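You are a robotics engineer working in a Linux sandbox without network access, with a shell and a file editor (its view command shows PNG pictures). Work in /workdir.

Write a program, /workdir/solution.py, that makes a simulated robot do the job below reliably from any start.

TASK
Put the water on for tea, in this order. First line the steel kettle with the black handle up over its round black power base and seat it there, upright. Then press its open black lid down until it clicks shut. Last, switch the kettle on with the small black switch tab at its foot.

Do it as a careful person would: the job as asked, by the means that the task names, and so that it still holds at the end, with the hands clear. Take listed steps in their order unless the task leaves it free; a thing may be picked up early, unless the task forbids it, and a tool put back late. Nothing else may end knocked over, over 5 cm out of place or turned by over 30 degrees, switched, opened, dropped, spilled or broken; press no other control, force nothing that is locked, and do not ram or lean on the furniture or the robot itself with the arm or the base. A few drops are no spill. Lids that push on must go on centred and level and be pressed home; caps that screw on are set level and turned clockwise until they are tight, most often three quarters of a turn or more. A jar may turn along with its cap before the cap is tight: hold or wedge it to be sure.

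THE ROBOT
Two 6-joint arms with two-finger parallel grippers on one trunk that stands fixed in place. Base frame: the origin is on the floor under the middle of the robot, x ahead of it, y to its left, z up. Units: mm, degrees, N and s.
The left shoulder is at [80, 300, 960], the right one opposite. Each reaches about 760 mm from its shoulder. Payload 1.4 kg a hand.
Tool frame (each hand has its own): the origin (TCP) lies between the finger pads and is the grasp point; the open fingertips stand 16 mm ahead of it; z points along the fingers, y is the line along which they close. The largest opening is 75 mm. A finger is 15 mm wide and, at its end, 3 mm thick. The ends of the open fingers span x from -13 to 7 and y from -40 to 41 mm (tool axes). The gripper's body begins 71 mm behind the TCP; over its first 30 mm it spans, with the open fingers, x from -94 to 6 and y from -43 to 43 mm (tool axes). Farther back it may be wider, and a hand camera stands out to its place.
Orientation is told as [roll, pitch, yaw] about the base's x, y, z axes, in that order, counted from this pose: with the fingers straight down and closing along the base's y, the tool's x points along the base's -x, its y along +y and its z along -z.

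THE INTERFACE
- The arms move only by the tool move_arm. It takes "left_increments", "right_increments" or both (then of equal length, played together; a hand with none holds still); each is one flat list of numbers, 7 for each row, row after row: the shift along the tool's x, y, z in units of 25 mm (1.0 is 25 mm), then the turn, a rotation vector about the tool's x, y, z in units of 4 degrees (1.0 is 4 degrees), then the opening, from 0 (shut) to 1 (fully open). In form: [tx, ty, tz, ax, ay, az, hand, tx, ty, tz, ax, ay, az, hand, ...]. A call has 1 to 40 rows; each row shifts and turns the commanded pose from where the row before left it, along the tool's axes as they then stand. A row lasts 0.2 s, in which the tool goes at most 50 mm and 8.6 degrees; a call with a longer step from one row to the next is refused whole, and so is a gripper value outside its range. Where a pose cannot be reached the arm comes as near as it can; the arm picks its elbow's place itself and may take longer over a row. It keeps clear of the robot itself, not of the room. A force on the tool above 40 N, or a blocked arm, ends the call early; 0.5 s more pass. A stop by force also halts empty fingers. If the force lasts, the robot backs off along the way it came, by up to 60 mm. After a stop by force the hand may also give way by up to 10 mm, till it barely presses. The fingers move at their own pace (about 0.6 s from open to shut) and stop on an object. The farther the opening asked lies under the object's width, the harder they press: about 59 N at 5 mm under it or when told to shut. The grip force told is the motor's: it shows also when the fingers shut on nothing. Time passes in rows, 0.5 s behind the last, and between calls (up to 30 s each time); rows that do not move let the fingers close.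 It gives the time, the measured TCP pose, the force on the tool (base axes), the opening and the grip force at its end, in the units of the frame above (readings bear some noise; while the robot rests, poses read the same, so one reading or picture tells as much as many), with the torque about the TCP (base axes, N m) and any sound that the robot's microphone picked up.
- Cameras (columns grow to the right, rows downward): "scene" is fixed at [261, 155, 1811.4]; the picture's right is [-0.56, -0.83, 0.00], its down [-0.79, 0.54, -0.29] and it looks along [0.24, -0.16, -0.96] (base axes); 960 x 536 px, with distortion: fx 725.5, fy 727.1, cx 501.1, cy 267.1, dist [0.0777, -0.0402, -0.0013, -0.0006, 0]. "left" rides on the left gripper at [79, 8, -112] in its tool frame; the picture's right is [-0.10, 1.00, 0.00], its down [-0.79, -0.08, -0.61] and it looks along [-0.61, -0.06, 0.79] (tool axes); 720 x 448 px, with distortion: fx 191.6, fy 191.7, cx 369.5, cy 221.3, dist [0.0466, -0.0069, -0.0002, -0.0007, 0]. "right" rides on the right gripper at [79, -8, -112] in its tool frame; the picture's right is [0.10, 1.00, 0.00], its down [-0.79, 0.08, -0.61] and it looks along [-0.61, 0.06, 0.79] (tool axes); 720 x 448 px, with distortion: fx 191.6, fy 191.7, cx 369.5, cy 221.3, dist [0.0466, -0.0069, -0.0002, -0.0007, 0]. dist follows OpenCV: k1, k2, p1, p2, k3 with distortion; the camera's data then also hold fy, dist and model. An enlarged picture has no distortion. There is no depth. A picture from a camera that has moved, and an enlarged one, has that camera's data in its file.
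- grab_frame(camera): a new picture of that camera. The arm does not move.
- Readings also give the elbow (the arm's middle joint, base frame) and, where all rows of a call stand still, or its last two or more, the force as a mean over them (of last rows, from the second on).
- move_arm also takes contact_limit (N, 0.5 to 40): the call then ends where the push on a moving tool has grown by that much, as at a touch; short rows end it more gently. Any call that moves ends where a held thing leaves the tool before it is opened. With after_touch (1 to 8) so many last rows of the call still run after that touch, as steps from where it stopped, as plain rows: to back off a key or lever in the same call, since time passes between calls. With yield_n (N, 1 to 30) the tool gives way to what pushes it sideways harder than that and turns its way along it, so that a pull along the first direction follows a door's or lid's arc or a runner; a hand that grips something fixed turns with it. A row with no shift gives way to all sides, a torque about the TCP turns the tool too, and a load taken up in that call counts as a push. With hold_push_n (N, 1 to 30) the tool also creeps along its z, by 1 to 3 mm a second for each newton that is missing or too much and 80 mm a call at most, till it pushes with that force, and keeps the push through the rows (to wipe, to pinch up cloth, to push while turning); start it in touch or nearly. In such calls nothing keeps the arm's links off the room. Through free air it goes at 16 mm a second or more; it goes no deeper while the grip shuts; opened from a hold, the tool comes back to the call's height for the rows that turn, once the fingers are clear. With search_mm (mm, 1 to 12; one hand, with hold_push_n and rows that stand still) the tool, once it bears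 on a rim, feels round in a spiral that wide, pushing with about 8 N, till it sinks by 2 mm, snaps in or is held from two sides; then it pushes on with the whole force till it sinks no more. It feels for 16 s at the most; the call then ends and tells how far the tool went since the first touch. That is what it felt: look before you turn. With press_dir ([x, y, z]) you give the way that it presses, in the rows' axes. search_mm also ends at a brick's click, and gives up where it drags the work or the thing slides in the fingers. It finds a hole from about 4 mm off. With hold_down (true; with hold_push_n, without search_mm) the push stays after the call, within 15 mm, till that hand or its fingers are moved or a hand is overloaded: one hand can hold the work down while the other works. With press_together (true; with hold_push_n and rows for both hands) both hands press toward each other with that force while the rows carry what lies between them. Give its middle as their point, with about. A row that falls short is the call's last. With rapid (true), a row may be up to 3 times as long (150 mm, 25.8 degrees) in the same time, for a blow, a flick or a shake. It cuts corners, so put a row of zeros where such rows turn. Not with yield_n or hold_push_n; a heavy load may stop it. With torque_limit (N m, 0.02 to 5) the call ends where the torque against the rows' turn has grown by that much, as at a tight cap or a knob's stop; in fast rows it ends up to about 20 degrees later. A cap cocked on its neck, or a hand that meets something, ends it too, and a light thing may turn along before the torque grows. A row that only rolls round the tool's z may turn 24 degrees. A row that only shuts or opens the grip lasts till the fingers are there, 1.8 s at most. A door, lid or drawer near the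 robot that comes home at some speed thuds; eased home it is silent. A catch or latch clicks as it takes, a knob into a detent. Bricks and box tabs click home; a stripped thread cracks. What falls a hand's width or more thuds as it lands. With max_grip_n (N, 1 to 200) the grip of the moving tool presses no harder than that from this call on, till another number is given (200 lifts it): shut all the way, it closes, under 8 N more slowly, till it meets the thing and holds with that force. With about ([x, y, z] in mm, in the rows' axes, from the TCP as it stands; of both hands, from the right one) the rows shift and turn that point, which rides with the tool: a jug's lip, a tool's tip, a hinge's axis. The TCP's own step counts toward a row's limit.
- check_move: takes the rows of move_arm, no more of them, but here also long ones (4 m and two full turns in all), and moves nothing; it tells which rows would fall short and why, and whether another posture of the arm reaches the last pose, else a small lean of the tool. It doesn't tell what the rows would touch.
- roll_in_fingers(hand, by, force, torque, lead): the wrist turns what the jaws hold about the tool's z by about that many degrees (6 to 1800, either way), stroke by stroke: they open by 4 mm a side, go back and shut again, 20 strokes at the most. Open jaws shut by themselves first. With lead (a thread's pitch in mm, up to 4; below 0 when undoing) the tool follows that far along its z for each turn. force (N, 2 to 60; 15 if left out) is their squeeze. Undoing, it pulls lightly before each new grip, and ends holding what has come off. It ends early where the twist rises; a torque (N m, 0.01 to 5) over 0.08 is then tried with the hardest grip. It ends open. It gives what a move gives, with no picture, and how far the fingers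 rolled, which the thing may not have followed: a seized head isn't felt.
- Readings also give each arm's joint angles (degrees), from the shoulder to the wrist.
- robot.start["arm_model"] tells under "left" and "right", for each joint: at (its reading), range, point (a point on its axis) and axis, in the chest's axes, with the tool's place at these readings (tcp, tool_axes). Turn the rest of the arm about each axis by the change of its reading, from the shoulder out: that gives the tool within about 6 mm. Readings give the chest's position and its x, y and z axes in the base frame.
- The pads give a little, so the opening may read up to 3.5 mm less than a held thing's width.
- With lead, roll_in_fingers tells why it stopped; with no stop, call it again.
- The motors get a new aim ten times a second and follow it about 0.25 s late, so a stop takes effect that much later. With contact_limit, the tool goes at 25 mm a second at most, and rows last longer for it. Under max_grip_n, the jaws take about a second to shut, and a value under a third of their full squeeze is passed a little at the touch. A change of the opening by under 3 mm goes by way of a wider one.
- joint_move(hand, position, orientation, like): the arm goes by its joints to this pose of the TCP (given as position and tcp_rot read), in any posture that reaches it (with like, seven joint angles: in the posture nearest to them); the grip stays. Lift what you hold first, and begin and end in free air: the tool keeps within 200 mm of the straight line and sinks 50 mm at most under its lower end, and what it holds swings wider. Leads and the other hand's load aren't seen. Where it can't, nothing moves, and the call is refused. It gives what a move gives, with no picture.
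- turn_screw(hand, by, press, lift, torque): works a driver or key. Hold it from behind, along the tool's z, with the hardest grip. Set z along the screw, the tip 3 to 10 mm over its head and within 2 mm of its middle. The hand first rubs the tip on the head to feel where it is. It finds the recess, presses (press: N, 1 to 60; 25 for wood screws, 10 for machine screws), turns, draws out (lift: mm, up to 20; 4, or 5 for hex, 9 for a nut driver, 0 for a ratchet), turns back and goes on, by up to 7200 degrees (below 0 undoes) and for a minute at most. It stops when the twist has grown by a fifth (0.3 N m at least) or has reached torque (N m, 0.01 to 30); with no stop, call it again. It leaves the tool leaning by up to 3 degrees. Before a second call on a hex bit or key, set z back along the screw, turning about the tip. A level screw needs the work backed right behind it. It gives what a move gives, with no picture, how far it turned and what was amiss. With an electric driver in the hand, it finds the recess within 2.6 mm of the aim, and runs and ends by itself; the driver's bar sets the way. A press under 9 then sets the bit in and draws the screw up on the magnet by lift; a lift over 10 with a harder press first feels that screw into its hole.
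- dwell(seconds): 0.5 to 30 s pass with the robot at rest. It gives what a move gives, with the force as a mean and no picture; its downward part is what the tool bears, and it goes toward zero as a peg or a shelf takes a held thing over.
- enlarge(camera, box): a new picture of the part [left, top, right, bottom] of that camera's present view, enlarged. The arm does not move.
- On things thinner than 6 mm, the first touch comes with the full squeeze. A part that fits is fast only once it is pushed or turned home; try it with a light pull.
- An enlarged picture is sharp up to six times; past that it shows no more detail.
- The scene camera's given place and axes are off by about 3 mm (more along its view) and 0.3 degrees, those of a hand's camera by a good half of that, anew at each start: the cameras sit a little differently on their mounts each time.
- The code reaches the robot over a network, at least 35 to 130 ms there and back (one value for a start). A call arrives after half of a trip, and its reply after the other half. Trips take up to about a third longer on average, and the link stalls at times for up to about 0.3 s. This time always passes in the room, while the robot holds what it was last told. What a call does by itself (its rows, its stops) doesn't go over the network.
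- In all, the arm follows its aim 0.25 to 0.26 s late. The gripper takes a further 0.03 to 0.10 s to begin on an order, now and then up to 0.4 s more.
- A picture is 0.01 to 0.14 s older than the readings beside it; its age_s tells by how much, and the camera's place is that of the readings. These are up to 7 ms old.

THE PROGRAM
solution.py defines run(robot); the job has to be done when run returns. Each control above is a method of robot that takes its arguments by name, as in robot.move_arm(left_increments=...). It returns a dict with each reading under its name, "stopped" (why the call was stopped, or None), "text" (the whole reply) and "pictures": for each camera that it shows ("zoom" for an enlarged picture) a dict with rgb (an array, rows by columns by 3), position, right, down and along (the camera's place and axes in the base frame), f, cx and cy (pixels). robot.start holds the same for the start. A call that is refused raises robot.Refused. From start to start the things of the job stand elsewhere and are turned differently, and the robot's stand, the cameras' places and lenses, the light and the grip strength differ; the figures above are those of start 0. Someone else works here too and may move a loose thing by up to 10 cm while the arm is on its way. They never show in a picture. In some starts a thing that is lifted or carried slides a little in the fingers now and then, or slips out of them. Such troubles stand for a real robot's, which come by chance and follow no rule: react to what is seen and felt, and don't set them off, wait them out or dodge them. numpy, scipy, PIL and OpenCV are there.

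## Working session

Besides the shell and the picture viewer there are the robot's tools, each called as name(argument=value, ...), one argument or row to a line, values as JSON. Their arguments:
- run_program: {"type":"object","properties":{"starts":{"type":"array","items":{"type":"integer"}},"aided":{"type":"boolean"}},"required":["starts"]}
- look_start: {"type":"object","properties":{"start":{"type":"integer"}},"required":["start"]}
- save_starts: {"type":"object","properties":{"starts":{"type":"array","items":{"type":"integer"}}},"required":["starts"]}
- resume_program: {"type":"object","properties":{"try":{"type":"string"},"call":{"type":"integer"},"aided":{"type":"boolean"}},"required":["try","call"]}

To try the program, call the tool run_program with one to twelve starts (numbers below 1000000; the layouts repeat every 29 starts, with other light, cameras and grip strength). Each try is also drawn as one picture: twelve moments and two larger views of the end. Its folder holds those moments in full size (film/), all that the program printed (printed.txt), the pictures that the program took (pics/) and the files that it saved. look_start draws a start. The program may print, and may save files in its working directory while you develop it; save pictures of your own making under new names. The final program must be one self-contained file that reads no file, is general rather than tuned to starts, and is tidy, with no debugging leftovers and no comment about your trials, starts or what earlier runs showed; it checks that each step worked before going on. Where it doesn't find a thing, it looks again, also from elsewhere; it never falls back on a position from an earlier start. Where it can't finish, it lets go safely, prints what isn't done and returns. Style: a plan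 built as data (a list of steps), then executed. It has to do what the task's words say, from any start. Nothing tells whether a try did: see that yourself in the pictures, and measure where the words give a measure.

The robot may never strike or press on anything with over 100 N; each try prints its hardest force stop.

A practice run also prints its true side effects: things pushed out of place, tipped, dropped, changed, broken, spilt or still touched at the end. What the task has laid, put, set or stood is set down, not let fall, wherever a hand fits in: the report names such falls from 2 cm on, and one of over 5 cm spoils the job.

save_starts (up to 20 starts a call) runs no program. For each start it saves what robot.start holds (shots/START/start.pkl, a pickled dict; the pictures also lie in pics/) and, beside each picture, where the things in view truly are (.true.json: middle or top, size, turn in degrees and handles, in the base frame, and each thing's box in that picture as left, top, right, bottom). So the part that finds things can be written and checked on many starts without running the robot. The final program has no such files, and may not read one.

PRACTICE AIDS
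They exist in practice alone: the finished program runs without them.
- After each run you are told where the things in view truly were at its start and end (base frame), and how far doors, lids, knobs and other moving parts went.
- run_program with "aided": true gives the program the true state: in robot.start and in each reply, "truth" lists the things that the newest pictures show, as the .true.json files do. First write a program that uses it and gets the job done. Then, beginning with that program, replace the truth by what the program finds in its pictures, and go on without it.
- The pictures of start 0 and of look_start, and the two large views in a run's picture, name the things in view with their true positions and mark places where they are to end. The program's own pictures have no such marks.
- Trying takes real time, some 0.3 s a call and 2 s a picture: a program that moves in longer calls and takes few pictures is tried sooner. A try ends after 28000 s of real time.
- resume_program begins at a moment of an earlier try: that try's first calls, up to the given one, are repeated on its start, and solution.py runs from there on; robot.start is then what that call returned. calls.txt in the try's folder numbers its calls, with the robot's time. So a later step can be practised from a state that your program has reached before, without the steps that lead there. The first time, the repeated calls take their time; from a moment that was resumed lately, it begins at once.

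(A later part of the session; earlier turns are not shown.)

```bash
cd /workdir; wc -l dev/prog.py; cat dev/mk.sh; sed -n 1,330p dev/prog.py
```

```text
1247 dev/prog.py
cd /workdir; if [ "$1" = clean ]; then cp dev/prog.py solution.py; else cat dev/prog.py dev/debug.py > solution.py; fi; python3 -c "import ast;ast.parse(open('solution.py').read())"
"""Put the water on: seat the kettle on its base, press its lid shut, switch it on.

Lengths are in mm, angles in degrees, forces in N; poses are 4 x 4 matrices. Kettle and base
are found by fitting their outlines to the pictures. The left arm does all the work, guided
by its own camera wherever it is close to something.
"""
from collections import namedtuple
from contextlib import suppress
from functools import partial

import cv2
import numpy as np
from scipy.interpolate import splev, splprep
from scipy.spatial.distance import cdist
from scipy.spatial.transform import Rotation

X, Y, Z = np.eye(3)
FINGERS_DOWN = np.diag([-1., 1, -1])
FAST, SLOW, GENTLE = 150., 60., 25.


class Trouble(Exception):
    """Something did not go as the step needs it."""


class Stopped(Trouble):
    """The arm has met something that does not give way."""


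# ---------------------------------------------------------------------------- geometry

def unit(v):
    return v / np.maximum(np.linalg.norm(v, axis=-1, keepdims=True), 1e-9)


def dot(a, b):
    return np.sum(a * b, -1)


def ring(angles):
    a = np.radians(angles)
    return np.stack([np.cos(a), np.sin(a), 0 * a], -1)


def heading(v):
    return np.degrees(np.arctan2(v[1], v[0]))


def turn(vector):
    T = np.eye(4)
    T[:3, :3] = cv2.Rodrigues(np.radians(vector))[0]
    return T


def shift(vector):
    T = np.eye(4)
    T[:3, 3] = vector
    return T


def turn_about(point, vector):
    return shift(point) @ turn(vector) @ shift(-point)


def inverse(T):
    return np.linalg.inv(T)


def apply(T, points):
    return np.asarray(points, float) @ T[:3, :3].T + T[:3, 3]


def difference(A, B):
    """The shift and the turn that lead from pose A to pose B, in their common frame."""
    spin = Rotation.from_matrix(B[:3, :3] @ A[:3, :3].T).as_rotvec(degrees=True)
    return np.r_[B[:3, 3] - A[:3, 3], spin]


def moved(T, change):
    return shift(change[:3]) @ turn_about(T[:3, 3], change[3:]) @ T


def apart(A, B):
    """Distance and angle between two poses."""
    return np.linalg.norm(difference(A, B).reshape(2, 3), axis=1)


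def path(A, B, step, angle):
    """Poses that lead from A to B in equal steps of at most that length and angle."""
    count = max(1, int(np.ceil(max(apart(A, B) / [step, angle]))))
    return [moved(A, difference(A, B) * (i + 1) / count) for i in range(count)]


def upright(position, yaw=0.):
    return shift(position) @ turn(yaw * Z)


def tilt(T):
    return np.degrees(np.arccos(min(T[2, 2], 1.)))


def pointing(towards, dip, roll):
    """A tool that points towards a heading, so far under the level, rolled about itself."""
    return turn(towards * Z) @ turn((dip + 90.) * Y) @ turn(roll * Z)


# ---------------------------------------------------------------------------- shapes
# The kettle's frame lies under the middle of its foot, with x towards the handle.

COUNTER_HEIGHT = 760.
BASE_RADIUS, BASE_HEIGHT, SEAT_HEIGHT = 90.3, 23., 16.5
KETTLE_WEIGHT, KETTLE_MIDDLE = 11., np.array([5., 0, 80])
BODY_HEIGHTS, BODY_RADII = (22, 80, 135, 190), (78.3, 73.4, 67.4, 61.7)
BAND_HEIGHT, MOUTH_HEIGHT, MOUTH_RADIUS, SPOUT_LENGTH = 16.3, 195.7, 55.6, 20.
GAUGE_SIDES = (-112., -92.)
HANDLE_KNOTS = ((60, 178.6), (85, 180.7), (107.2, 177.8), (119.5, 160), (123.6, 120),
                (126, 80), (120.3, 54.6), (100, 42.7), (76, 36.2))
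HANDLE_RADIUS, GRIP_POINT = 11.1, np.array([97., 0, 180])
HINGE, LID_OPEN, LID_MIDDLE, LID_RADIUS, LID_LENGTH = np.array([61.6, 0, 199]), 82., 62.4, 58.2, 105.
KNOB, KNOB_PROFILE = np.array([77., 0, 24]), ((5, -8), (5, -6), (11.5, 0), (11.5, 2))
TAB = turn(-60. * Z) @ shift([112., 0, 26])
TAB_SIZE = np.array([28., 25, 5])
STEM_ROOT, STEM_WIDTH = np.array([-33., 0, -2]), 9.
FINGERTIP = 16 * Z


def body_radius(height):
    return np.interp(height, BODY_HEIGHTS, BODY_RADII)


def handle_line(count):
    """Points and tangents along the middle of the handle."""
    curve = splprep(np.transpose(HANDLE_KNOTS), s=0)[0]
    along = np.linspace(0, 1, count)
    (x, z), (dx, dz) = splev(along, curve), splev(along, curve, der=1)
    return np.stack([x, 0 * x, z], -1), unit(np.stack([dx, 0 * x, dz], -1))


HANDLE, HANDLE_TANGENTS = handle_line(40)


def lid_frame(angle):
    """At the hinge; x runs along the lid and z out of its top."""
    return shift(HINGE) @ turn(angle * Y) @ turn(180. * Z)


def lowest_edge(kettle):
    """The point of the foot's rim, in the kettle's frame, that is lowest at this pose."""
    return BODY_RADII[0] * unit(-kettle[2, :3] * [1, 1, 0])


def righted(kettle):
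    """The kettle tipped upright about its lowest edge."""
    return turn_about(apply(kettle, lowest_edge(kettle)), tilt(kettle) * unit(np.cross(kettle[:3, 2], Z))) @ kettle


def box(low, high):
    return np.stack(np.meshgrid(*zip(low, high)), -1).reshape(-1, 3).astype(float)


def rod(start, end, radius):
    return np.vstack([box(p - radius, p + radius) for p in (start, end)])


def kettle_parts(lid):
    """Convex parts of the kettle."""
    around = ring(np.arange(0, 360, 15))
    return [np.vstack([around * BODY_RADII[0], around * BODY_RADII[-1] + MOUTH_HEIGHT * Z]),
            apply(lid_frame(lid), around * LID_RADIUS + LID_MIDDLE * X),
            apply(TAB, box([-35, -13, -6], [14, 13, 0])),
            *(rod(a, b, HANDLE_RADIUS) for a, b in zip(HANDLE[::3], HANDLE[3::3]))]


def hand_parts(gap):
    """Convex parts of a hand in its tool frame."""
    finger = np.array([(4, 0, 17), (-9, 0, 17), (4, 3, 17), (-9, 3, 17), (8, 0, -52),
                       (8, 25, -44), (-60, 0, -45), (-60, 25, -44)]) + gap / 2 * Y
    slide = box([-94, -10, -66], [8, gap / 2 + 24, -46])
    return [finger, finger * [1, -1, 1], slide, slide * [1, -1, 1],
            box([-94, -44, -90], [8, 44, -58]), box([-80, -34, -130], [-10, 34, -80])]


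CAMERA_STALK = rod(np.array([-10., 0, -120]), np.array([84., 0, -112]), 14)


STEEL, BLACK, GLOSSY, FLANK = range(4)


def edges(points, along, outward, surface, keep=True):
    """Rows of an outline: a point, the edge's direction, its outer side, the surface inside."""
    rows = np.column_stack([*np.broadcast_arrays(points, along, outward), np.full(len(points), surface)])
    return rows[np.broadcast_to(keep, len(rows))]


def body_edges(eye):
    heights = np.linspace(26, 176, 16)
    radii, slope = body_radius(heights), -.1
    cosine = (radii + slope * (eye[2] - heights)) / np.hypot(*eye[:2])
    rows = []
    for side in (1, -1):
        out = ring(heading(eye) + side * np.degrees(np.arccos(np.clip(cosine, -1, 1))))
        plain = (abs(cosine) < .85) & ((heights < 150) | (out[:, 0] > -.8))
        rows.append(edges(out * radii[:, None] + np.outer(heights, Z), Z + slope * out, out, FLANK, plain))

    angles = np.arange(2.5, 360, 5)
    out = ring(angles)
    band = out * BODY_RADII[0] + BAND_HEIGHT * Z
    sight = unit(eye - band)
    facing = dot(sight, out - slope * Z)
    rows.append(edges(band, ring(angles + 90), out * sight[:, 2:] - np.outer(facing, Z), STEEL, facing > .04))

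    spout = SPOUT_LENGTH * np.exp(-((angles - 180) / 17.3) ** 2)
    mouth = out * (MOUTH_RADIUS + spout)[:, None] + MOUTH_HEIGHT * Z
    along = unit(np.roll(mouth, -1, 0) - np.roll(mouth, 1, 0))
    rows.append(edges(mouth, along, np.cross(along, Z), BLACK, unit(eye - MOUTH_HEIGHT * Z)[2] > .6))

    heights = np.linspace(40, 130, 8)
    for angle, side in zip(GAUGE_SIDES, (-90, 90)):
        out = ring(angle)
        gauge = np.outer(body_radius(heights), out) + np.outer(heights, Z)
        facing = dot(unit(eye - gauge), out - slope * Z)
        rows.append(edges(gauge, Z + slope * out, ring(angle + side), BLACK, facing > .25))
    return np.vstack(rows)


def handle_and_tab_edges(eye):
    sight = unit(eye - HANDLE)
    across = unit(np.cross(HANDLE_TANGENTS, sight))
    rows = []
    for out in (across, -across):
        points = HANDLE + HANDLE_RADIUS * out
        free = np.hypot(points[:, 0], points[:, 1]) > body_radius(points[:, 2]) + 4
        rows.append(edges(points, HANDLE_TANGENTS, out, BLACK, free & (abs(dot(HANDLE_TANGENTS, sight)) < .96)))
    for out, along in ((X, Y), (Y, X), (-Y, X)):
        points = (out + np.outer(np.linspace(-.65, .65, 4), along)) * TAB_SIZE / 2
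        if dot(apply(inverse(TAB), eye) - points[0], out) > 0:
            points -= TAB_SIZE * Z
        rows.append(edges(apply(TAB, points), TAB[:3, :3] @ along, TAB[:3, :3] @ out, BLACK))
    for out in (Y, -Y):
        points = STEM_ROOT + out * STEM_WIDTH / 2 + np.outer([2, 4, 6, 8], X)
        rows.append(edges(apply(TAB, points), TAB[:3, 0], TAB[:3, :3] @ out, BLACK, unit(eye) @ TAB[:3, 0] > .7))
    return np.vstack(rows)


def knob_edges(eye):
    """The sides of the knob's stem and head, where these stand out over the lid."""
    sight = unit(eye - KNOB)
    out = np.outer([1, 1, 1, 1, -1, -1, -1, -1], unit(np.cross(sight, Z)))
    radii, heights = np.tile(KNOB_PROFILE, (2, 1)).T
    return edges(KNOB + out * radii[:, None] + np.outer(heights, Z), Z, out, BLACK, -.1 < sight[2] < .3)


def lid_edges(eye, angle):
    lid = lid_frame(angle)
    eye = apply(inverse(lid), eye)
    angles = np.arange(0, 360, 10)
    out = ring(angles)
    points = out * LID_RADIUS + LID_MIDDLE * X
    sight = unit(eye - points)
    points[:, 2] = np.where((dot(sight, out) > 0) == (eye[2] > 0), -1.6, 2.)
    plain = (abs(sight[:, 2]) > .4) | (angle == 0) & (sight[:, 2] > .1) & (dot(sight, out) > -.3)
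    rim = edges(points, ring(angles + 90), out, BLACK, plain & (points[:, 0] > 6) & (points[:, 0] < LID_LENGTH - 3))
    points = np.outer(np.linspace(-24, 24, 6), Y) + [LID_LENGTH, 0, 2]
    front = edges(points, Y, X, BLACK, unit(eye - points)[:, 2] > .4)
    rows = np.vstack([rim, front, knob_edges(eye)])
    return np.hstack([apply(lid, rows[:, :3]), rows[:, 3:6] @ lid[:3, :3].T, rows[:, 6:9] @ lid[:3, :3].T, rows[:, 9:]])


def behind_body(points, eye, lid):
    """Which of the points the kettle's body hides from the eye, or its lid if an angle is given."""
    ray = points[:, None] + unit(eye - points)[:, None] * np.arange(8, 260, 9)[:, None]
    hit = (np.hypot(ray[..., 0], ray[..., 1]) < body_radius(ray[..., 2]) - 1.5) & (abs(ray[..., 2] - 96.5) < 96.5)
    if lid is not None:
        ray = apply(inverse(lid_frame(lid)), ray)
        hit |= (np.hypot(ray[..., 0] - LID_MIDDLE, ray[..., 1]) < LID_RADIUS + 4) & (abs(ray[..., 2] - 3.5) < 12.5)
    return hit.any(1)


def behind_balls(points, eye, centres, radius, nearest):
    offsets = centres - points[:, None]
    depth = dot(offsets, unit(eye - points)[:, None])
    return ((depth > nearest) & (dot(offsets, offsets) - depth ** 2 < radius ** 2)).any(1)


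def kettle_outline(eye, lid):
    """The edges that show from an eye given in the kettle's frame."""
    body, fittings, cover = body_edges(eye), handle_and_tab_edges(eye), lid_edges(eye, lid)
    balls = np.vstack([HANDLE, apply(TAB, np.outer([-28, -14, 0], X) - 4 * Z)])
    return np.vstack([
        body[~behind_body(body[:, :3], eye, lid) & ~behind_balls(body[:, :3], eye, balls, 16, -5)],
        fittings[~behind_body(fittings[:, :3], eye, lid) & ~behind_balls(fittings[:, :3], eye, HANDLE, 10, 6)],
        cover[~behind_body(cover[:, :3], eye, None) & ~behind_balls(cover[:, :3], eye, balls, 16, -5)]])


def base_outline(eye):
    """The base's lower edge on the near side and its upper edge on the far side."""
    angles = np.arange(0, 360, 4)
    out = ring(angles)
    far = dot(eye - BASE_RADIUS * out, out) < 0
    return edges(BASE_RADIUS * out + np.outer(np.where(far, BASE_HEIGHT, 2.), Z), ring(angles + 90), out, GLOSSY)


# ---------------------------------------------------------------------------- pictures

class Fit(namedtuple('Fit', 'pose count share')):
    """A pose, how many points of the outline lie on edges there, and what share of those in view."""

    def merit(self):
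        return self.count * self.share ** 2

    def shows(self, count, share):
        return self.count > count and self.share > share


class View:
    """A picture with its camera, and a mask of what hides things in it."""

    def __init__(self, picture):
        u, _, v = np.linalg.svd(np.transpose([picture['right'], picture['down'], picture['along']]))
        self.axes, self.eye = u @ v, np.array(picture['position'], float)
        self.focal = np.array([picture['f'], picture.get('fy', picture['f'])])
        self.centre = np.array([picture['cx'], picture['cy']])
        self.distortion = picture.get('dist', np.zeros(5))
        self.rgb = np.asarray(picture['rgb'], np.float32)
        low, high = self.rgb.min(2), self.rgb.max(2)
        self.layers = cv2.GaussianBlur(np.dstack([low, high, 1.4 * high - low]), (0, 0), .8)
        self.darkness = .6 * np.median(high)
        self.free = np.zeros(low.shape, np.uint8)
        self.free[3:-3, 3:-3] = 1
```

```bash
cd /workdir; sed -n 330,790p dev/prog.py
```

```text
    def pixels(self, points):
        p = (points - self.eye) @ self.axes
        depth = np.maximum(p[..., 2], 1.)
        x, y = p[..., 0] / depth, p[..., 1] / depth
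        k1, k2, p1, p2, k3 = self.distortion
        r = np.minimum(x * x + y * y, 6.)
        gain = 1 + r * (k1 + r * (k2 + r * k3))
        bent = [x * gain + 2 * p1 * x * y + p2 * (r + 2 * x * x), y * gain + p1 * (r + 2 * y * y) + 2 * p2 * x * y]
        return np.stack(bent, -1) * self.focal + self.centre

    def scale(self, point):
        """Pixels to a mm at that point."""
        return self.focal[0] / max((point - self.eye) @ self.axes[:, 2], 50.)

    def hide(self, parts, margin):
        """Masks convex parts, widened by a margin in mm."""
        for points in parts:
            hull = cv2.convexHull(np.clip(self.pixels(points), -3000, 3000).astype(np.int32))
            cv2.fillConvexPoly(self.free, hull, 0)
            cv2.polylines(self.free, [hull], True, 0, 1 + int(2 * margin * self.scale(points.mean(0))))

    @staticmethod
    def sample(layer, pixels):
        if not pixels.size:
            return np.zeros(pixels.shape[:2] + layer.shape[2:])
        return cv2.remap(layer, pixels.astype(np.float32), None, cv2.INTER_LINEAR)

    def shade(self, pixels, surface):
        """Steel is told by its paleness, black by its darkness, glossy black also by its lack of colour."""
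        return np.choose(surface.astype(int), np.moveaxis(self.sample(self.layers, pixels), -1, 0), mode='wrap')

    @staticmethod
    def rise(inner, outer, surface):
        """The step in shade that a surface's edge should have; a steel flank in shadow may be the darker side."""
        step = outer - inner
        return np.choose(surface.astype(int), [-step, step, step, np.maximum(-step, .6 * step)])

    def scores(self, outline, pose, offsets, width):
        """How well the outline's contrasts show, with the thing shifted by each of the offsets."""
        rows = outline(apply(inverse(pose), self.eye))
        points, surface = apply(pose, rows[:, :3]), rows[:, 9]
        across = unit(np.cross(rows[:, 3:6] @ pose[:3, :3].T, self.eye - points))
        across *= width * np.sign(dot(across, rows[:, 6:9] @ pose[:3, :3].T))[:, None]
        inner, outer = (self.pixels(p + offsets[:, None]) for p in (points - across, points + across))
        shown = self.sample(self.free, inner) * self.sample(self.free, outer)
        inner, outer = self.shade(inner, surface), self.shade(outer, surface)
        contrast = self.rise(inner, outer, surface) / (inner + outer + 30)
        return np.sum(np.clip(contrast, -.2, .35) * shown, 1) / max(len(rows), 1)

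    def best_edges(self, pixels, normals, surface, reach):
        """For each point, the offset along its normal to the likeliest edge, and that edge's contrast."""
        steps = np.arange(-reach - 2, reach + 2.1, .5)
        profile = self.shade(pixels[:, None] + normals[:, None] * steps[:, None], surface[:, None])
        rise = self.rise(profile[:, :-6], profile[:, 6:], surface[:, None])
        contrast, steps = rise / ((profile[:, 6:] + profile[:, :-6]) / 2 + 25), steps[3:-3]
        peak = (rise[:, 1:-1] >= rise[:, 2:]) & (rise[:, 1:-1] > rise[:, :-2])
        merit = peak * np.clip(contrast[:, 1:-1], 0, .6) * np.exp(-.5 * (steps[1:-1] / (.8 * reach)) ** 2)
        row, best = np.arange(len(pixels)), merit.argmax(1) + 1
        before, at, after = (rise[row, best + i] for i in (-1, 0, 1))
        offsets = steps[best] + .25 * np.clip((before - after) / np.minimum(before - 2 * at + after, -1e-6), -1, 1)
        shown = self.sample(self.free, (pixels + normals * offsets[:, None])[None])[0]
        return offsets, contrast[row, best] * (merit.max(1) > 0) * shown

    def fit(self, outline, pose, prior, spread, reaches=(10, 8, 6, 4, 3, 3)):
        """Draws the outline onto the picture's edges; spread tells how far to trust the prior pose."""
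        trust = np.asarray(spread, float) ** -2
        for reach in reaches:
            rows = outline(apply(inverse(pose), self.eye))
            rows = rows[self.sample(self.free, self.pixels(apply(pose, rows[:, :3]))[None])[0] > 0]
            if len(rows) < 8:
                return Fit(pose, 0, 0.)
            points = apply(pose, rows[:, :3])
            pixels = self.pixels(points)
            along, outward = (self.pixels(points + rows[:, i:i + 3] @ pose[:3, :3].T) - pixels for i in (3, 6))
            normals = unit(along[:, ::-1] * [1, -1])
            normals *= np.where(dot(normals, outward) < 0, -1, 1)[:, None]
            offsets, contrast = self.best_edges(pixels, normals, rows[:, 9], reach)

            motions = [X, Y, Z] + [np.cross(np.radians(axis), points - pose[:3, 3]) for axis in (X, Y, Z)]
            slopes = np.stack([dot(self.pixels(points + .1 * m) - pixels, normals) / .1 for m in motions], 1)
            worth = np.clip((contrast - .08) / .3, 0, 1) / max(reach / 3, 1) ** 2
            change = np.zeros(6)
            for width in np.maximum(reach / np.array([1, 2, 4, 4]), .8):
                weights = worth / (1 + ((offsets - slopes @ change) / width) ** 2) ** 2
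                change = np.linalg.solve(slopes.T @ (slopes * weights[:, None]) + np.diag(trust),
                                         slopes.T @ (weights * offsets) + trust * difference(pose, prior))
            pose = moved(pose, change)
        matched = (contrast > .12) & (abs(offsets - slopes @ change) < 1.5)
        lightest = self.sample(self.layers[..., 1], pixels[:, None] + normals[:, None] * np.c_[-2:3]).max(1)
        black_on_black = (rows[:, 9] == BLACK) & (lightest < self.darkness) & ~matched
        return Fit(pose, int(matched.sum()), matched.sum() / max(np.sum(~black_on_black), 1))

    def search(self, outline, poses, offsets, width, spread, tries):
        """Fits the outline from the first pose, and from the most promising of all poses and offsets."""
        starts = []
        for pose in poses:
            scores = self.scores(outline, pose, offsets, width)
            starts.append((scores.max(), shift(offsets[scores.argmax()]) @ pose))
        starts.sort(key=lambda start: -start[0])
        fits = [self.fit(outline, pose, pose, spread) for _, pose in [(0, poses[0])] + starts[:tries]]
        return max(fits, key=Fit.merit)


def lattice(extent, step):
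    """Offsets that fill a box of these half sizes."""
    axes = [step * np.arange(-(e // step), e // step + 1) for e in extent]
    return np.stack(np.meshgrid(*axes), -1).reshape(-1, 3).astype(float)


# ---------------------------------------------------------------------------- the arms

class Linkage:
    """The kinematics of one arm."""

    def __init__(self, start, hand):
        model, chest = start['arm_model'][hand], shift(start['chest position'])
        chest[:3, :3] = np.transpose(start['chest axes'])
        self.used = np.ptp(model['range'], axis=1) > 0
        self.rest, limits, points, axes = (np.array(model[k])[self.used] for k in ('at', 'range', 'point', 'axis'))
        self.low, self.high = limits.T
        self.points, self.axes = apply(chest, points), unit(axes @ chest[:3, :3].T)
        self.tool = chest @ shift(model['tcp'])
        self.tool[:3, :3] = Rotation.from_matrix(chest[:3, :3] @ np.transpose(model['tool_axes'])).as_matrix()

    def chain(self, joints):
        """The tool's pose, and a point and the direction of each joint's axis."""
        T, points, axes = np.eye(4), [], []
        for point, axis, angle in zip(self.points, self.axes, joints - self.rest):
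            points.append(apply(T, point))
            axes.append(T[:3, :3] @ axis)
            T = T @ turn_about(point, axis * angle)
        return T @ self.tool, np.array(points), np.array(axes)

    def solve(self, pose, joints):
        """The joint angles that come nearest to a pose from the given ones, and what they miss it by."""
        lever = 200.
        for _ in range(60):
            tool, points, axes = self.chain(joints)
            miss = difference(tool, pose) * np.repeat([1, np.radians(lever)], 3)
            if np.linalg.norm(miss) < .05:
                break
            slopes = np.vstack([np.cross(axes, tool[:3, 3] - points).T, lever * axes.T])
            step = np.degrees(np.linalg.solve(slopes.T @ slopes + 100 * np.eye(6), slopes.T @ miss))
            joints = np.clip(joints + step * min(1, 20 / abs(step).max()), self.low, self.high)
        return joints, np.linalg.norm(miss)

    def links(self, joints):
        """Convex parts around the arm from its shoulder to its wrist."""
        points = self.chain(joints)[1]
        return [rod(points[i], points[i + 1], radius) for i, radius in ((1, 50), (2, 42), (3, 36), (4, 36))]


class Arm:
    """Drives an arm so that the sag and the friction of its soft joints are made up for."""

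    STIFFNESS = np.radians([80e3, 80e3, 80e3, 10e3, 10e3, 10e3])
    FRICTION = np.array([.15, .62, .42, .3, .2, .25])
    LOAD_FRICTION = np.array([.08, .08, .08, .01, .01, .01])
    UNLOADED = (np.zeros(3), np.zeros(3))

    def __init__(self, robot, hand):
        self.robot, self.hand, self.linkage = robot, hand, Linkage(robot.start, hand)
        self.clicks, self.opening, self.load, self.bias = 0, 1., self.UNLOADED, np.zeros(6)
        self.read(robot.start)
        self.command = self.pose

    def read(self, reply):
        self.gap = reply[self.hand + '_finger_gap']
        self.pose = shift(reply[self.hand + '_position'])
        self.pose[:3, :3] = Rotation.from_euler('xyz', reply[self.hand + '_tcp_rot'], True).as_matrix() @ FINGERS_DOWN
        angles = np.array(reply[self.hand + '_joint angles'])[self.linkage.used]
        self.joints = self.linkage.solve(self.pose, angles)[0]
        self.clicks += any(line.startswith('heard') and 'click' in line for line in reply['text'].splitlines())

    def parts(self, joints=None, tool=None):
        """Convex parts of arm and hand, as they stand or at other joint angles."""
        joints = self.joints if joints is None else joints
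        tool = self.linkage.chain(joints)[0] if tool is None else tool
        return self.linkage.links(joints) + [apply(tool, part) for part in hand_parts(self.gap) + [CAMERA_STALK]]

    def sag(self, joints, load):
        """How far the command must lead each joint to bear a load: a force, and its point in the tool."""
        tool, points, axes = self.linkage.chain(joints)
        return -np.cross(axes, apply(tool, load[1]) - points) @ load[0] / self.STIFFNESS

    def leeway(self, pose, load=UNLOADED):
        """The least room that any joint has left at this pose; below zero where it is out of reach."""
        joints, miss = min((self.linkage.solve(pose, seed) for seed in (self.joints, self.linkage.rest)),
                           key=lambda solution: round(solution[1]))
        both = np.array([joints, joints + self.sag(joints, load)])
        return min((both - self.linkage.low).min(), (self.linkage.high - both).min()) if miss < 1 else -miss

    def finish(self, reply):
        self.read(reply)
        if reply['stopped']:
            self.command = self.pose
            raise Stopped(reply['stopped'])

    def send_rows(self, rows, **options):
        for first in range(0, len(rows), 40):
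            increments = [float(x) for row in rows[first:first + 40] for x in (*row, self.opening)]
            self.finish(self.robot.move_arm(**{self.hand + '_increments': increments}, **options))

    def send_line(self, command, speed):
        poses = [self.command] + path(self.command, command, min(speed * .2, 45), min(speed * .05, 8))
        steps = [difference(np.eye(4), inverse(a) @ b) for a, b in zip(poses, poses[1:])]
        self.command = command
        self.send_rows([step / np.repeat([25, 4], 3) for step in steps])

    def send_joints(self, command, joints):
        like = np.zeros(len(self.linkage.used))
        like[self.linkage.used] = joints
        angles = Rotation.from_matrix(command[:3, :3] @ FINGERS_DOWN).as_euler('xyz', True)
        try:
            reply = self.robot.joint_move(hand=self.hand, position=command[:3, 3].tolist(),
                                          orientation=angles.tolist(), like=like.tolist())
        except self.robot.Refused:
            self.send_line(command, SLOW)
        else:
            self.command = command
            self.finish(reply)

    def drive(self, goal, speed=None, touching=False):
        """Goes to joint angles: in a straight line if a speed (mm/s) is given, else by the joints."""
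        before, sag = self.joints, self.sag(goal, self.load)
        friction = self.FRICTION + self.LOAD_FRICTION * abs(sag)
        aim = goal + sag + self.bias + friction * np.clip((goal - before) / .3, -1, 1)
        aim = np.clip(aim, self.linkage.low + .5, self.linkage.high - .5)
        command = self.linkage.chain(aim)[0]
        if speed:
            self.send_line(command, speed)
        else:
            self.send_joints(command, aim)
        if not touching:
            sliding = np.clip((self.joints - before) / .3, -1, 1)
            lag = aim - self.joints - self.sag(self.joints, self.load) - friction * sliding
            slack = friction * (1 - abs(sliding))
            self.bias = np.clip(self.bias + .5 * (np.clip(self.bias, lag - slack, lag + slack) - self.bias), -6, 6)

    def sweep(self, goal):
        """Goes a long way by the joints, in stages."""
        stages = int(abs(goal - self.joints).max() // 30) + 1
        for joints in np.linspace(self.joints, goal, stages + 1)[1:]:
            self.drive(joints)

    def go(self, pose, speed=None, touching=False):
        self.drive(self.linkage.solve(pose, self.joints)[0], speed, touching)

    def go_exactly(self, pose, speed):
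        for _ in range(3):
            self.go(pose, speed)
            if (apart(self.pose, pose) < [1.5, .7]).all():
                break

    def relax(self):
        """Stops bearing or pressing anything."""
        self.load, self.bias = self.UNLOADED, np.zeros(6)
        with suppress(Stopped):
            self.go(self.pose, SLOW, touching=True)

    def set_opening(self, opening, squeeze=200):
        self.opening = opening
        self.send_rows([np.zeros(6)] * 5, max_grip_n=squeeze)


# ---------------------------------------------------------------------------- the job

def handle_grasp(skew, roll, side=1):
    """Fingers above and below the handle's top bar, so that the kettle cannot swing in them.

    They come in skew to the bar, from one side or the other, which keeps them off the open lid.
    A roll about the bar leaves the wrist room to bear the weight, but makes the hold less firm.
    """
    return shift(GRIP_POINT) @ turn(-side * roll * X) @ pointing(180. - side * skew, 0, -side * 90.)


def fingertip(place, direction):
    return shift(place) @ direction @ shift(-FINGERTIP)


def knob_pinch(direction, lid):
    """Fingers on the lid's knob; they turn with the lid only as far as the knob cannot pivot in them."""
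    turned = turn(lid * Y) @ direction @ turn(-lid * direction[1, 1] * Y)
    return fingertip(apply(lid_frame(lid), KNOB), turned) @ shift([2, 0, 11])


def way_to_knob(direction):
    pinch = knob_pinch(direction, 0)
    return shift(-170 * direction[:3, 2] * [1, 1, 0] + 10 * Z) @ pinch, pinch @ shift(-45 * Z), pinch


CARRYING_GRASPS = [handle_grasp(45, 15), handle_grasp(54, 10)]
TURNING_GRASPS = CARRYING_GRASPS + [handle_grasp(45, 15, -1), handle_grasp(54, 10, -1), handle_grasp(42, 22)]
TURNS = (0, 25, -25, 40, -40, 55, -55)
LID_FINGERS = [pointing(towards, dip, -90.) for dip in (30, 24, 17) for towards in (165, 150)]
KNOB_FINGERS = [pointing(towards, dip, 0.) for dip in (32, 24) for towards in (105, 120, 135, 220)]
LID_LIFTS = (81, 88, 75, 84)  # the lid stays up only if let go near its stop, and the hand is no gauge of that
TAB_FINGERS = [pointing(185, dip, 0.) for dip in (55, 48, 42)]
GRASP_OPENING, KNOB_OPENING, STAND_OFF, CARRY_HEIGHT = .75, .6, 95., 38.
HANDLE_FROM_ARM = 226.
SWINGS = lattice([10, 30, 20], 10) - 10 * Y
WORK_AREA = lattice([220, 330, 0], 110) + [600, 50, 0]


class Job:
    """What is known of kettle and base, and the moves of which the plan is made."""

    def __init__(self, robot):
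        self.robot, self.arm, self.idle_arm = robot, Arm(robot, 'left'), Arm(robot, 'right')
        self.counter, self.lid = COUNTER_HEIGHT, LID_OPEN
        self.kettle = self.base = None  # in the room, as the scene camera has them
        self.near = None  # the kettle as the hand's camera and the arm's readings have it
        self.grasp, self.grip = CARRYING_GRASPS[0], None  # the hand in the kettle's frame, as meant and as it holds
        self.free_place = None  # where it last stood on the counter, clear of the base
        self.read_level = 0.  # how much higher the hand read than it was when it took hold
        self.close_by, self.lid_lifts = False, list(LID_LIFTS)

    # -- looking

    def hand_view(self):
        view = View(self.robot.grab_frame(camera=self.arm.hand)['pictures'][self.arm.hand])
        view.hide([apply(self.arm.pose, part) for part in hand_parts(self.arm.gap)], 1.5)
        return view

    def scene_view(self, around=None):
        """The scene camera's picture, whole or enlarged about some points, with the arms masked."""
        if around is None:
            view = View(self.robot.grab_frame(camera='scene')['pictures']['scene'])
        else:
            whole = View(self.robot.start['pictures']['scene'])
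            pixels = np.clip(whole.pixels(around), 0, whole.free.shape[::-1])
            frame = [int(x) for x in (*pixels.min(0), *pixels.max(0))]
            view = View(self.robot.enlarge(camera='scene', box=frame)['pictures']['zoom'])
        held = self.grip is not None
        view.hide(self.arm.parts(tool=self.kettle @ self.grip if held else None), 4 if held else 12)
        view.hide(self.idle_arm.parts(), 12)
        return view

    def find_kettle(self, view, poses, offsets, width, spread, tries):
        """The best fit of the kettle; the lid is taken to have moved where it fits clearly better so."""
        same, moved_lid = (partial(kettle_outline, lid=lid) for lid in (self.lid, LID_OPEN - self.lid))
        found = view.search(same, poses, offsets, width, spread, tries)
        if found.share > .8 and len(poses) == 1:
            other = view.fit(moved_lid, found.pose, found.pose, spread)
        else:
            other = view.search(moved_lid, [found.pose] + poses, offsets, width, spread, tries)
        rival = view.fit(same, other.pose, other.pose, spread, (3, 3))
        if other.share > .8 and other.merit() > 1.12 * max(found.merit(), rival.merit(), 29):
            self.lid, found = LID_OPEN - self.lid, other
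        return found

    def spot_kettle(self, view, slack):
        """The standing kettle as it stood if it still shows so, or else turned or anywhere on the counter."""
        spread, yaws = [30, 30, 8 * slack, 3 * slack, 3 * slack, 15], range(0, 360, 12)
        nearby, found = lattice([20, 20, 0], 5), Fit(None, 0, 0.)
        if self.kettle is not None:
            height = SEAT_HEIGHT if self.base is not None and self.gap_to_base() < BASE_RADIUS else 0.
            found = self.find_kettle(view, [self.standing(height)], nearby, 4 * slack, spread, 1)
            if found.shows(45, .92):
                return found.pose
        if not found.shows(45, .8):
            poses = [upright(place + self.counter * Z, yaw) for place in WORK_AREA for yaw in yaws]
            outline = partial(kettle_outline, lid=self.lid)
            found = view.search(outline, poses, lattice([50, 50, 0], 10), 6 * slack, spread, 8)
        poses = [found.pose] + [upright(found.pose[:3, 3], yaw) for yaw in yaws]
        found = self.find_kettle(view, poses, nearby, 4 * slack, spread, len(poses))
        return found.pose if found.shows(45, .65) else None

    def spot_base(self, view, places):
        """The base where it was if it still shows there, or else near one of the places."""
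        view.hide([apply(self.kettle, part) for part in kettle_parts(self.lid)], 4)
        flat = [.1, .01, .01, .01]
        if self.base is not None:
            before = upright([*self.base[:2, 3], self.counter])
            found = view.fit(base_outline, before, before, [2, 2, *flat], (5, 4, 3, 3))
            if found.shows(15, .5):
                return found.pose
        poses = [upright([x, y, self.counter]) for x, y, _ in places]
        found = view.search(base_outline, poses, lattice([56, 56, 0], 7), 6, [30, 30, *flat], 5)
        inside = view.pixels(apply(found.pose, ring(np.arange(0, 360, 20)) * 50 + SEAT_HEIGHT * Z))[None]
        light = view.sample(view.layers[..., 1], inside)[view.sample(view.free, inside) > 0]
        dark = len(light) > 3 and np.median(light) < view.darkness
        return found.pose if found.shows(24, .55) and dark else None

    def look_out(self, yaw):
        """Holds the hand high and near the shoulder, where it hides nothing and sees the counter."""
        place = self.arm.linkage.points[1] + 330 * ring(yaw) + 230 * Z
        self.swing(shift(place) @ pointing(yaw, 30, 0.), 100)

    def survey(self):
        """Finds kettle and base with the scene camera; failing that, from elsewhere and with the hand's."""
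        kettle = base = None
        for yaw, camera in ((None, 'scene'), (-50, 'scene'), (10, 'scene'), (-25, 'hand'), (-50, 'hand')):
            if yaw is not None:
                self.look_out(yaw)
            view = self.scene_view() if camera == 'scene' else self.hand_view()
            if kettle is None:
                kettle = self.spot_kettle(view, 1 if camera == 'scene' else 2)
                if kettle is not None and self.kettle is None:
                    self.counter = kettle[2, 3]
            if kettle is not None:
                self.kettle = kettle
                base = self.spot_base(view, WORK_AREA)
                if base is None and self.base is not None and self.gap_to_base() < BASE_RADIUS:
                    base = self.base
            if base is not None:
                self.base = base
                return
        raise Trouble('the kettle was not found' if kettle is None else 'the base was not found')

    def gauge_counter(self):
        """Takes the counter's height from the kettle where it first stands, seen enlarged as it will be later."""
        if self.free_place is None:
            self.look_over()
            self.counter = self.kettle[2, 3]
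            self.survey()
            self.free_place = self.standing(0.)

    def look_close(self, doubt=10, turn_doubt=4):
        """Finds the kettle with the hand's camera, within about that many mm of where it is expected."""
        view = self.hand_view()
        axes = (Y, self.grasp[:3, 1] * np.sign(self.grasp[1, 1]))
        swung = [self.near @ turn_about(GRIP_POINT, angle * axis) for angle in range(-42, 20, 6) for axis in axes]
        askew = [turn_about(view.eye, 5 * axis) @ self.near for axis in (X, Y, Z, -X, -Y, -Z)]
        fits = []
        for poses, extent in (([], doubt), (swung, 10), (askew, max(doubt, 35))):
            offsets = lattice([extent] * 3, 5)
            fits.append(self.find_kettle(view, [self.near] + poses, offsets, 4, np.repeat([20, turn_doubt], 3), 4))
            if fits[-1].shows(24, .8):
                break
        found = max(fits, key=lambda fit: fit.merit() * (1.3 if fit is fits[0] else 1))
        if found.merit() < 16 or found.share < .62:
            raise Trouble('the hand does not see the kettle where it was')
        self.near = found.pose
        return view

    def look_under(self, view):
        """Places the base relative to the kettle, from a hand's view in which the kettle was just found."""
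        view.hide([apply(self.near, part) for part in kettle_parts(self.lid)], 2)
        to_hand = self.near @ inverse(self.kettle)
        expected = to_hand @ upright([*self.base[:2, 3], self.counter])
        for extent, doubt, count, share in ((20, 20, 15, .55), (0, 2, 8, .7), (110, 20, 25, .7)):
            found = view.search(base_outline, [expected], lattice([extent, extent, 0], 4), 4,
                                [doubt, doubt, 3, 1, 1, .01], 1)
            if found.shows(count, share):
                self.base = inverse(to_hand) @ found.pose
                return True
        return False

    def look_over(self):
        """Finds the kettle with the scene camera, enlarged to take in the base as well."""
        view = self.scene_view(np.vstack([apply(self.kettle, box([-100, -120, 0], [140, 100, 300])),
                                          self.base[:3, 3] + box([-150, -150, 0], [150, 150, 0])]))
        found = self.find_kettle(view, [self.kettle], lattice([12, 12, 0], 4), 4, [15, 15, 8, 3, 3, 4], 1)
        if found.share < .75 and self.grip is not None:
            poses = [self.kettle @ turn_about(GRIP_POINT, swing) for swing in SWINGS]
            swung = self.find_kettle(view, poses, lattice([24, 24, 0], 8), 6, [20, 20, 12, 8, 8, 8], 8)
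            found = swung if swung.shows(50, .8) else found
        if found.shows(35, .6):
            self.kettle = found.pose
```

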